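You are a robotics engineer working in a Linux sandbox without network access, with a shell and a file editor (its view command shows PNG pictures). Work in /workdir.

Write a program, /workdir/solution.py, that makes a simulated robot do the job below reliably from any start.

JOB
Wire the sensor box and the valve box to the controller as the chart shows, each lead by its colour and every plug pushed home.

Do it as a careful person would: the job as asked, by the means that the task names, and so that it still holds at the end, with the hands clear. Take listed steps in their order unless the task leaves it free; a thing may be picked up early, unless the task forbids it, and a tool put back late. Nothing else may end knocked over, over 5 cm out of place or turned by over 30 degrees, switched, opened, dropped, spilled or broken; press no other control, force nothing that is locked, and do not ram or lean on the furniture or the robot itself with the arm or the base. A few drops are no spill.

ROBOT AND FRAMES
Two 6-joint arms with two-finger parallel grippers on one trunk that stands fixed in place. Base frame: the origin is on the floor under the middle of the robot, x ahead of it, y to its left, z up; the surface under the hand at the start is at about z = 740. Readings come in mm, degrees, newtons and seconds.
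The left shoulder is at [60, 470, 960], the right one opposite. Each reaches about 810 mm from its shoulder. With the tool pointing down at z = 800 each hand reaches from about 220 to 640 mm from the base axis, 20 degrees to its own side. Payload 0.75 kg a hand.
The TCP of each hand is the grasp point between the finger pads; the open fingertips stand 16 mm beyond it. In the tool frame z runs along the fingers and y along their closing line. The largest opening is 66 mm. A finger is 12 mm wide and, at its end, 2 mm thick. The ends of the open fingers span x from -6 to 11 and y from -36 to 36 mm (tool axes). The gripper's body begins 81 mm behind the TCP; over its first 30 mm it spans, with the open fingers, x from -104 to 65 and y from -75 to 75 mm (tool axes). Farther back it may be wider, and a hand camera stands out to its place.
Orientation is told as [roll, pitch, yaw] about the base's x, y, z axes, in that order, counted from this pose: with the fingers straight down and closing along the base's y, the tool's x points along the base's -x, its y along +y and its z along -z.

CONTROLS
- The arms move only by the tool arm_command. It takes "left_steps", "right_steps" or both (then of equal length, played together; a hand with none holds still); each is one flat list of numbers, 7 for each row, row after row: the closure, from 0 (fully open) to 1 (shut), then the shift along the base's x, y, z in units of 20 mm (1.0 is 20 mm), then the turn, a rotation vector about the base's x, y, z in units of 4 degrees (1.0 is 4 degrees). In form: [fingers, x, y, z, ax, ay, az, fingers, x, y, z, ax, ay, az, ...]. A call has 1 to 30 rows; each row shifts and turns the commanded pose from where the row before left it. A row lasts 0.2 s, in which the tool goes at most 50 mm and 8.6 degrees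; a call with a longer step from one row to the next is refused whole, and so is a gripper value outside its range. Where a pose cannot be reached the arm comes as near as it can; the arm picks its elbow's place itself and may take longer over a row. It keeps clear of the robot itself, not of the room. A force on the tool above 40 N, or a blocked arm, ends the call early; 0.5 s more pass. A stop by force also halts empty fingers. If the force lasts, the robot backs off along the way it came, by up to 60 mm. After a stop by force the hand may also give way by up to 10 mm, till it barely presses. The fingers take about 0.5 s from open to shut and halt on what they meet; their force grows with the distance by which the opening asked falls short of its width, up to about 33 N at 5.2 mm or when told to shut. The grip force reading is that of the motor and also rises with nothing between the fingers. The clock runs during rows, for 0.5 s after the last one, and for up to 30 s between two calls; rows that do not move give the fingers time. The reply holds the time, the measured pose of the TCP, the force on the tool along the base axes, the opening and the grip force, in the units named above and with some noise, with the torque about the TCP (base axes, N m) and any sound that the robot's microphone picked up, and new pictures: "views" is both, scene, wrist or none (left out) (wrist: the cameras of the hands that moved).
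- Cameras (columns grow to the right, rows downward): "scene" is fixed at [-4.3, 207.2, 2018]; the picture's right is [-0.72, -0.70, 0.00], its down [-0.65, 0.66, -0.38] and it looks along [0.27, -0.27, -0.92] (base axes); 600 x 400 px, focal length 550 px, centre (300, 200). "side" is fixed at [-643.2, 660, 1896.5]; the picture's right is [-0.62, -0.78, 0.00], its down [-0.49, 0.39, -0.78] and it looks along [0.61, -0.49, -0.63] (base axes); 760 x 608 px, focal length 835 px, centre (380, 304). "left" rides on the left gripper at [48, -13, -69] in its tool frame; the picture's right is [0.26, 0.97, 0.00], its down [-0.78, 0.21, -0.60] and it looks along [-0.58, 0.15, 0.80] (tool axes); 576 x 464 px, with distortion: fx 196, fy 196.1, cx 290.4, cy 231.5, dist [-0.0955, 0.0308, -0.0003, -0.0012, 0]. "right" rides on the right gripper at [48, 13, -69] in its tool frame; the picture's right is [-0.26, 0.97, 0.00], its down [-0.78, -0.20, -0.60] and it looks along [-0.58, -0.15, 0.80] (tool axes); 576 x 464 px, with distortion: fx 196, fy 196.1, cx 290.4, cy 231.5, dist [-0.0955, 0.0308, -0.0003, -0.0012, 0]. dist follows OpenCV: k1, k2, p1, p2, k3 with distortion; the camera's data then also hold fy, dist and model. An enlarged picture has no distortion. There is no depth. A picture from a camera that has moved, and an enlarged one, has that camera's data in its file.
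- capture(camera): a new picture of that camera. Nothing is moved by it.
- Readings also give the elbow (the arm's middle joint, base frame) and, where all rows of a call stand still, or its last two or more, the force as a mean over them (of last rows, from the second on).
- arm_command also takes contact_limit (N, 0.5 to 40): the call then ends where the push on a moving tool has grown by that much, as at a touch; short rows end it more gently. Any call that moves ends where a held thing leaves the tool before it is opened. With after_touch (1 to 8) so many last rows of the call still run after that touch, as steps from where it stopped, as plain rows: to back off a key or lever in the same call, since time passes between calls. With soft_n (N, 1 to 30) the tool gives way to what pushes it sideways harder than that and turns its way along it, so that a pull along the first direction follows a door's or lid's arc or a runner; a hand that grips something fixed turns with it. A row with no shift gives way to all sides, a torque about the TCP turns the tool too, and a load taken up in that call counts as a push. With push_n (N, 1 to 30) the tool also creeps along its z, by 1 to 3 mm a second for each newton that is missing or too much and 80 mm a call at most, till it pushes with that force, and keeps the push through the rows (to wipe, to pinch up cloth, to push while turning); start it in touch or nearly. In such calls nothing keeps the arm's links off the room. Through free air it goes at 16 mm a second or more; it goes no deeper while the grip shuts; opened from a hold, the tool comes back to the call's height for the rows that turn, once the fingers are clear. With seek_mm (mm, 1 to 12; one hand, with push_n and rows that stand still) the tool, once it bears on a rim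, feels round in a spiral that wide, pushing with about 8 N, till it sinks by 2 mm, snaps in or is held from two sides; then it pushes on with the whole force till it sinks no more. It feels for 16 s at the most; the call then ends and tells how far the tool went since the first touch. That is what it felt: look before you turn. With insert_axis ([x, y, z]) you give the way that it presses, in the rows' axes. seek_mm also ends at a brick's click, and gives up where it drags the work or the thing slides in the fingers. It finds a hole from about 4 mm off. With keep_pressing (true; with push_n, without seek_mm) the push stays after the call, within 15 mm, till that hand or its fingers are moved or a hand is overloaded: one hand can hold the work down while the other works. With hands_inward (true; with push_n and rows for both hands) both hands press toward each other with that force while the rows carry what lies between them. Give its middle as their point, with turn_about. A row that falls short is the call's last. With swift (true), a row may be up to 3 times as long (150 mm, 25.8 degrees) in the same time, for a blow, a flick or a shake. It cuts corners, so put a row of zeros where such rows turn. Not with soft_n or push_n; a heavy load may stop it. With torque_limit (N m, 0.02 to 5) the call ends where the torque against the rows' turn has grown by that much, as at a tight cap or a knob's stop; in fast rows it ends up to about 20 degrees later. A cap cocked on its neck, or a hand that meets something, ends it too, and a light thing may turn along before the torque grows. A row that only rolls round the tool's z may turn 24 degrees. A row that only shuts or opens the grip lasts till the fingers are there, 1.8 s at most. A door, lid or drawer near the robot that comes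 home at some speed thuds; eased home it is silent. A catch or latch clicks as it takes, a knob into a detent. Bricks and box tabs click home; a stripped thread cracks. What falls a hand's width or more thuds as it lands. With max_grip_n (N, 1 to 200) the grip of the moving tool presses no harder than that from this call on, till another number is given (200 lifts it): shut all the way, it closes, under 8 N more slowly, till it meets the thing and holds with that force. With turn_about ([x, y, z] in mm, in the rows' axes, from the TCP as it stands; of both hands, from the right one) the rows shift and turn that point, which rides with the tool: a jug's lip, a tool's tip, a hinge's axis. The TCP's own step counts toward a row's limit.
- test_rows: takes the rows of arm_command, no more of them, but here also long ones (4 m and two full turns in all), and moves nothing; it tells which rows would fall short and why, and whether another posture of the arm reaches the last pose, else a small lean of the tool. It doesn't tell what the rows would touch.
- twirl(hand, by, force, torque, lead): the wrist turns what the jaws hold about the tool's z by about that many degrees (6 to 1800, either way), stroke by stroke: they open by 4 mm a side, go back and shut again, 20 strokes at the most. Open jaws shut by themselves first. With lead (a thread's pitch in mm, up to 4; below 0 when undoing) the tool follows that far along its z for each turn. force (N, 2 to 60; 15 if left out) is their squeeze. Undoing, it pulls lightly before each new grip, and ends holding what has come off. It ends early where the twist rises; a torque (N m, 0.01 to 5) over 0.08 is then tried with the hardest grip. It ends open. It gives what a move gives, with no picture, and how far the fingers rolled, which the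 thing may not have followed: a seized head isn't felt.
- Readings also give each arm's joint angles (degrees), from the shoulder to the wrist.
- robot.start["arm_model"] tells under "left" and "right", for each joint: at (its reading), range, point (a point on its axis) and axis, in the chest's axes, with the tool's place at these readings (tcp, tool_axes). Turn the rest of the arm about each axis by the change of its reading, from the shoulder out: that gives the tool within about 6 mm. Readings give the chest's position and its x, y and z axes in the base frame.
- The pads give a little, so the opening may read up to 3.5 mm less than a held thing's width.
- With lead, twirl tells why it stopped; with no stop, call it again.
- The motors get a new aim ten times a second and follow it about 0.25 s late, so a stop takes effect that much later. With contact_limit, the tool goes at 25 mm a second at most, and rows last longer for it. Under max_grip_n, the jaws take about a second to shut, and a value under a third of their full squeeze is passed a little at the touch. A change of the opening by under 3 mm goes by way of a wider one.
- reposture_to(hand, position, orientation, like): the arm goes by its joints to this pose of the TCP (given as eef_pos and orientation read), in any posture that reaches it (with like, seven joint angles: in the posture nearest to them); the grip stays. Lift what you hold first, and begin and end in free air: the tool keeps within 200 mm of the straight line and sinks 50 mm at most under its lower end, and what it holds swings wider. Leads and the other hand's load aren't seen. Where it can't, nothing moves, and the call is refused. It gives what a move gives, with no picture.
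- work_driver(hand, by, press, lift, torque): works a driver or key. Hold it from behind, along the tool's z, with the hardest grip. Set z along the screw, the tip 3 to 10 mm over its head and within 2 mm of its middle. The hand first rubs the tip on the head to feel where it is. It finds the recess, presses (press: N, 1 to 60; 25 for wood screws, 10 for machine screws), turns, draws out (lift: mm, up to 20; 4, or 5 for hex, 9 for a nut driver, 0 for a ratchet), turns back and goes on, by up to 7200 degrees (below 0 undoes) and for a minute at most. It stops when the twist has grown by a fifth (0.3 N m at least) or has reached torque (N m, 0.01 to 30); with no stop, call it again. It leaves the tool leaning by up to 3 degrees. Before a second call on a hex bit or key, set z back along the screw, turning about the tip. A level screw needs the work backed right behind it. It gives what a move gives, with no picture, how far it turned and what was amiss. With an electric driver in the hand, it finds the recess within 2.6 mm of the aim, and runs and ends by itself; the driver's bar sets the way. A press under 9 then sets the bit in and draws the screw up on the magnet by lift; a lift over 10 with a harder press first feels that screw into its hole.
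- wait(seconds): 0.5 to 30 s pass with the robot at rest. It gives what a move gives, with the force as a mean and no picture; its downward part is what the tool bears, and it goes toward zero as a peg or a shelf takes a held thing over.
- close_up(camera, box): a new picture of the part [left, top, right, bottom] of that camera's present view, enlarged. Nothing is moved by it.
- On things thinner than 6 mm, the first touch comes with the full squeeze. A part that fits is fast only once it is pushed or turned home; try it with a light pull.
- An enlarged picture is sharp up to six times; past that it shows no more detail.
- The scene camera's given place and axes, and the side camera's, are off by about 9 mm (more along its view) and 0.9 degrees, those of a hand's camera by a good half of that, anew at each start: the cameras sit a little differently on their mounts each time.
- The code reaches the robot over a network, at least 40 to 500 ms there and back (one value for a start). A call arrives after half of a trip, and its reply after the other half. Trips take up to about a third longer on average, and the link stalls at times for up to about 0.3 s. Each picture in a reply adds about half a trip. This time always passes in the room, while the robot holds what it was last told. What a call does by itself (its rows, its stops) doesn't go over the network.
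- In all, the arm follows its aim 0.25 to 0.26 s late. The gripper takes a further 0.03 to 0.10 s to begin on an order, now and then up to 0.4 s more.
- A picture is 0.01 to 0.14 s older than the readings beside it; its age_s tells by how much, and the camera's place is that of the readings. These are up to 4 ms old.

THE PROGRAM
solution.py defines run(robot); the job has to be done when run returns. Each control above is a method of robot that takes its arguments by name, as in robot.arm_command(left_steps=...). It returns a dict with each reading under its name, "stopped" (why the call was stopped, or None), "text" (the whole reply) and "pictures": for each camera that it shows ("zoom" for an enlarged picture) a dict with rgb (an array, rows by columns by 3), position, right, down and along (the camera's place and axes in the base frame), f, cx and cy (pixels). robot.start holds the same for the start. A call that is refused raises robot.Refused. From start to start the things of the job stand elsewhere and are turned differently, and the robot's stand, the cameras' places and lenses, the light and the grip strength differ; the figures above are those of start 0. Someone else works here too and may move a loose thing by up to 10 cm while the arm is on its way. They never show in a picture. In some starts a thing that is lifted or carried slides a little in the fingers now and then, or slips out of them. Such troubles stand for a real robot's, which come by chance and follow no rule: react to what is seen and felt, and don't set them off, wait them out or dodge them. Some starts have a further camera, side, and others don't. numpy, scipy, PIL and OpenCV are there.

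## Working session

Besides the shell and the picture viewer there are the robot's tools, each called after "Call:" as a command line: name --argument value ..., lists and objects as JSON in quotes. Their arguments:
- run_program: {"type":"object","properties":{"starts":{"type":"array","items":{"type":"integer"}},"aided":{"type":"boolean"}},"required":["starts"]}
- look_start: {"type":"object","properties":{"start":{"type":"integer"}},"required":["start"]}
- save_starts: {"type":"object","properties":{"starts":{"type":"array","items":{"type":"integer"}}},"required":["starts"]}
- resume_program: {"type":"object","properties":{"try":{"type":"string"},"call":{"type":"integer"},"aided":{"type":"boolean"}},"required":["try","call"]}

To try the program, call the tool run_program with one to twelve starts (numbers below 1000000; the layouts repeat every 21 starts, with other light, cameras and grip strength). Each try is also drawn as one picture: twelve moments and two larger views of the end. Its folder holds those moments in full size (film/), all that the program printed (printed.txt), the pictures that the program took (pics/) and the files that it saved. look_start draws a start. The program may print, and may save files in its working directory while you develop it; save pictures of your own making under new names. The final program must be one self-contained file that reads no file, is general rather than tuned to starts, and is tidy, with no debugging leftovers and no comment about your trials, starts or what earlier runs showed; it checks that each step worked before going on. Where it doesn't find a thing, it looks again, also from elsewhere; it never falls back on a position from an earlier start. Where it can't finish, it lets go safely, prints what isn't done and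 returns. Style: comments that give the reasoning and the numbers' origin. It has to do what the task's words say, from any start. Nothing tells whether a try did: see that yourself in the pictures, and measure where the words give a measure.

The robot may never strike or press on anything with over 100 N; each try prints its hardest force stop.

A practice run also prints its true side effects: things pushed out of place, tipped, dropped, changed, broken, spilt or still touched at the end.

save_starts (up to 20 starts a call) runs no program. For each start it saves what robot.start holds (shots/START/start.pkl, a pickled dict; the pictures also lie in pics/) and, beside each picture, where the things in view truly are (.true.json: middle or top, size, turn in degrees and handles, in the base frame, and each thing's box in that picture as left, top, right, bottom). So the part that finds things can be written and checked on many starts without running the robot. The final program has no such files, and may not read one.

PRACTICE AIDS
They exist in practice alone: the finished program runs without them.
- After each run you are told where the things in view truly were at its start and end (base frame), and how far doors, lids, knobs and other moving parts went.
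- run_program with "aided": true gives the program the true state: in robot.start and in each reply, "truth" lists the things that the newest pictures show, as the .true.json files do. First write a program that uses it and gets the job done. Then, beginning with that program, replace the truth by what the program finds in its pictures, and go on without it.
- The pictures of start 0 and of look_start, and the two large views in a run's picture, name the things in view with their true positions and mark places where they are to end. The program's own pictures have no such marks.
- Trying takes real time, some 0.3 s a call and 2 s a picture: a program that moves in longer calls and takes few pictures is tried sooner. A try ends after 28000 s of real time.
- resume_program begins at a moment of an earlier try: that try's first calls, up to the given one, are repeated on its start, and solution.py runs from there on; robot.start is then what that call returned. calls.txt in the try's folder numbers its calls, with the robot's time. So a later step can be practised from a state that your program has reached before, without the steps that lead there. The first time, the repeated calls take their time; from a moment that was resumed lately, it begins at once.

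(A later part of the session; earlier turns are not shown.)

View /workdir/v/a.png

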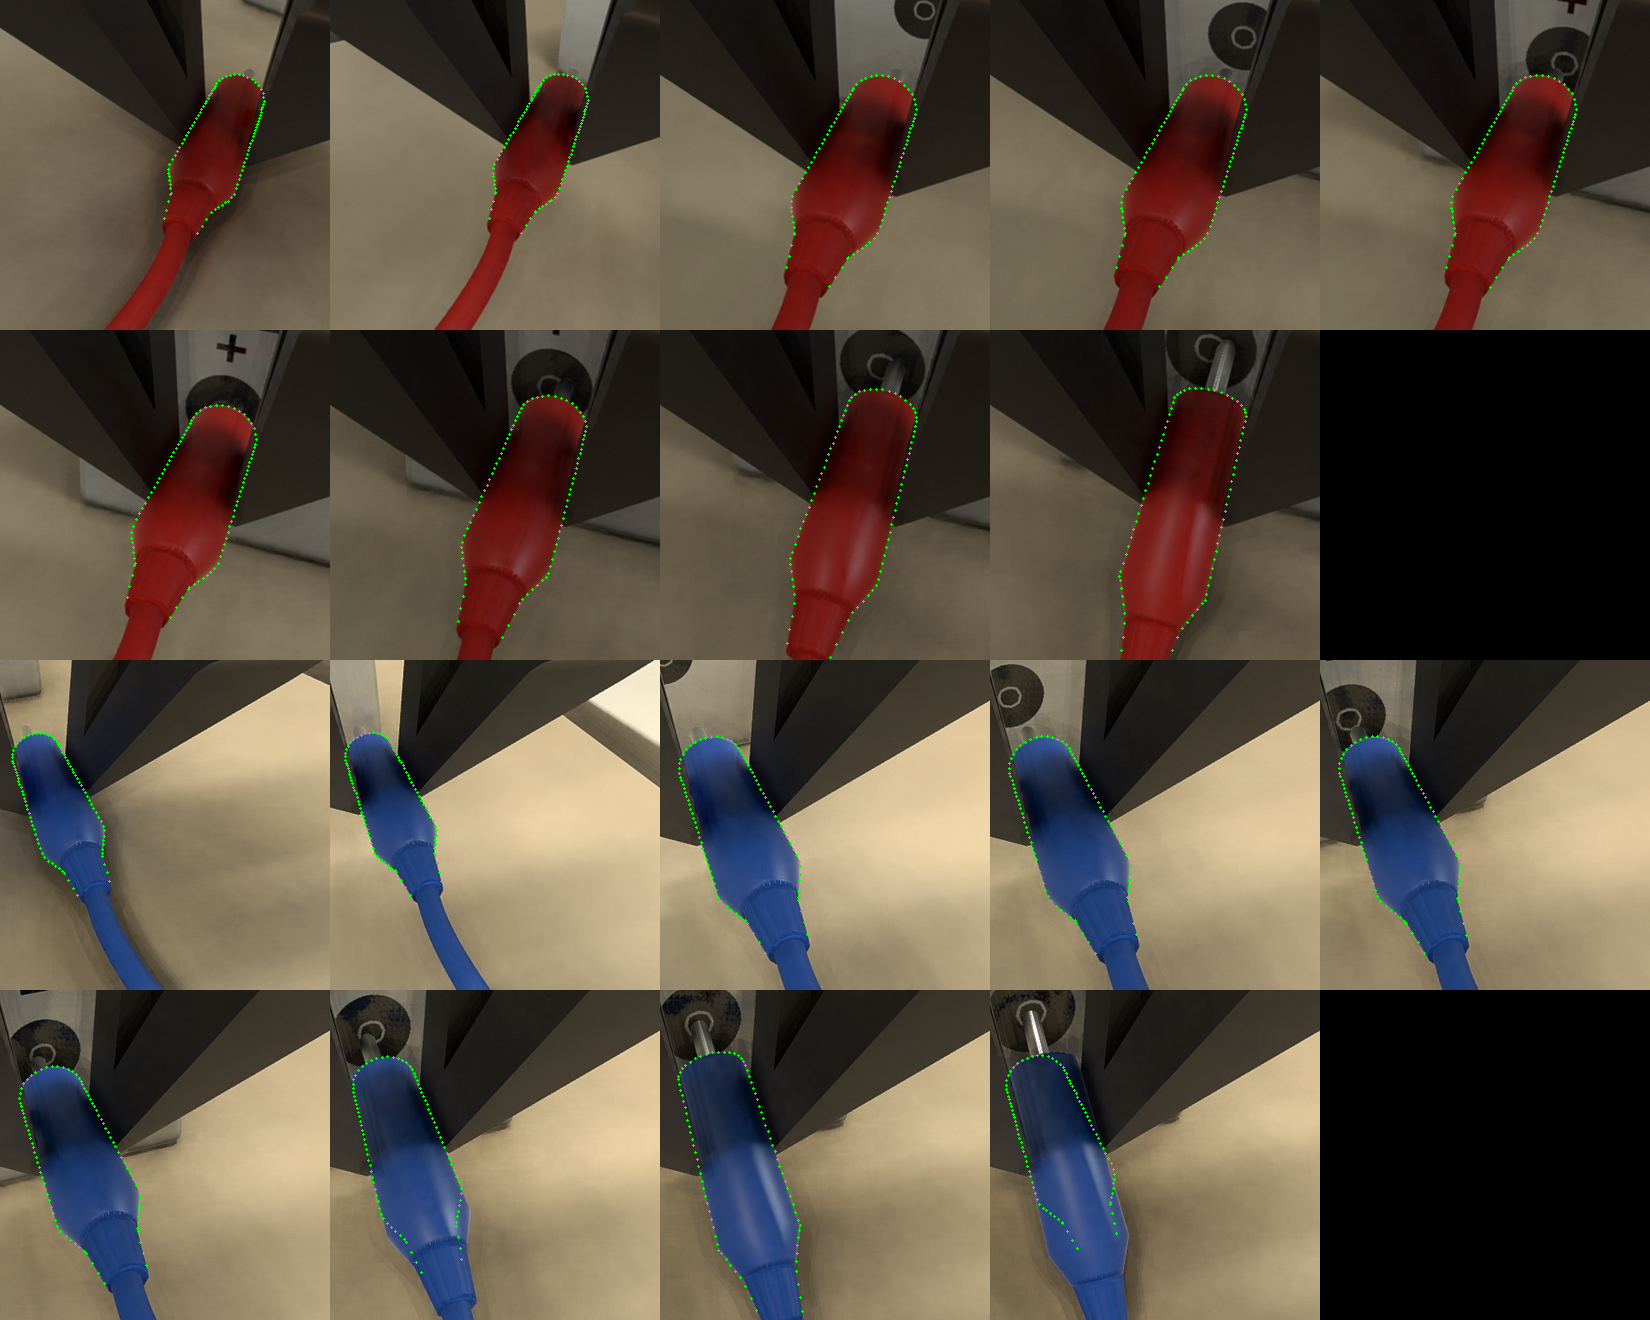

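```bash
cd /workdir && cut -c1-330 runs/010_start1/log.txt
```

```text
[1] STOPPED stopped in row 3 (left hand): it sank and bears again, or is held from two sides; the commanded pose is now the measured one
[1] 127.10 [492.1, 296.3, 791.4] [-6.0, -20.5, 11.0] [-1.1, 1.3, 4.6] 11.00 ['the left tool went since the first touch: [10.4, 2.6, -1.1]', 'stopped in row 3 (left hand): it sank and bears again, or is held from two sides; the commanded pose is now the measured one']
[2] [([496.0, 290.0, 777.0], -90.0, 88), ([456.0, 208.0, 746.0], -91.0, 90)]
[2] {'stopped': 'stopped in row 3 (left hand): it sank and bears again, or is held from two sides; the commanded pose is now the measured one', 'time_s': 127.1, 'the left tool went since the first touch': [10.4, 2.6, -1.1], 'stopped in row 3 (left hand)': 'it sank and bears again, or is held from two sides; the commanded pose is
[3] STOPPED stopped in row 3 (left hand): it sank and bears again, or is held from two sides; the commanded pose is now the measured one
[3] 134.50 [497.2, 295.0, 791.6] [-4.5, -17.5, 10.1] [-0.6, -0.1, 2.1] 11.00 ['the left tool went since the first touch: [4.9, -0.2, -0.1]', 'heard: snap', 'stopped in row 3 (left hand): it sank and bears again, or is held from two sides; the commanded pose is now the measured one']
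[4] [([500.0, 290.0, 777.0], -90.0, 87), ([456.0, 208.0, 746.0], -93.0, 90)]
[5] 135.80 [497.1, 295.3, 791.5] [-4.7, -17.9, 10.0] [2.8, -0.4, 1.9] 11.00 []
[6] 136.90 [496.8, 295.4, 791.5] [-5.0, -18.4, 10.1] [9.5, -1.2, -2.1] 11.00 []
[7] [([500.0, 290.0, 777.0], -90.0, 88), ([456.0, 208.0, 746.0], -93.0, 90)]
[8] 138.30 [495.2, 295.8, 791.5] [-5.2, -18.6, 10.1] [12.1, -3.8, -3.4] 11.00 []
[9] 139.30 [486.8, 295.6, 791.5] [-4.9, -18.1, 10.0] [3.9, -1.5, 0.5] 11.00 ['heard: pop']
[10] [([490.0, 290.0, 777.0], -90.0, 88), ([457.0, 208.0, 746.0], -95.0, 90)]
[11] 140.70 [479.2, 298.0, 787.7] [-4.4, -17.3, 10.1] [4.3, -1.0, -1.9] 11.00 []
[12] 141.80 [474.7, 298.2, 787.2] [-4.2, -17.2, 10.0] [4.0, -1.6, -1.2] 11.00 []
[13] [([478.0, 293.0, 773.0], -90.0, 87), ([457.0, 209.0, 746.0], -96.0, 90)]
[14] 143.10 [470.5, 296.8, 788.2] [-4.2, -17.2, 10.1] [3.1, -1.2, -1.6] 11.00 []
[15] 144.20 [467.1, 297.7, 787.6] [-4.2, -17.2, 10.1] [3.6, -1.2, -2.7] 11.00 []
[16] [([471.0, 292.0, 773.0], -90.0, 87), ([457.0, 209.0, 746.0], -97.0, 90)]
[17] 145.60 [462.6, 298.1, 787.5] [-4.3, -17.2, 10.1] [3.1, -1.1, -2.5] 11.00 []
[18] 146.60 [458.1, 297.7, 788.7] [-4.3, -17.3, 10.1] [1.8, -0.9, -1.8] 11.00 []
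[19] [([462.0, 292.0, 774.0], -90.0, 87), ([457.0, 209.0, 746.0], -97.0, 90)]
[19] real 47.74 cpu 0.36 pics 7
```

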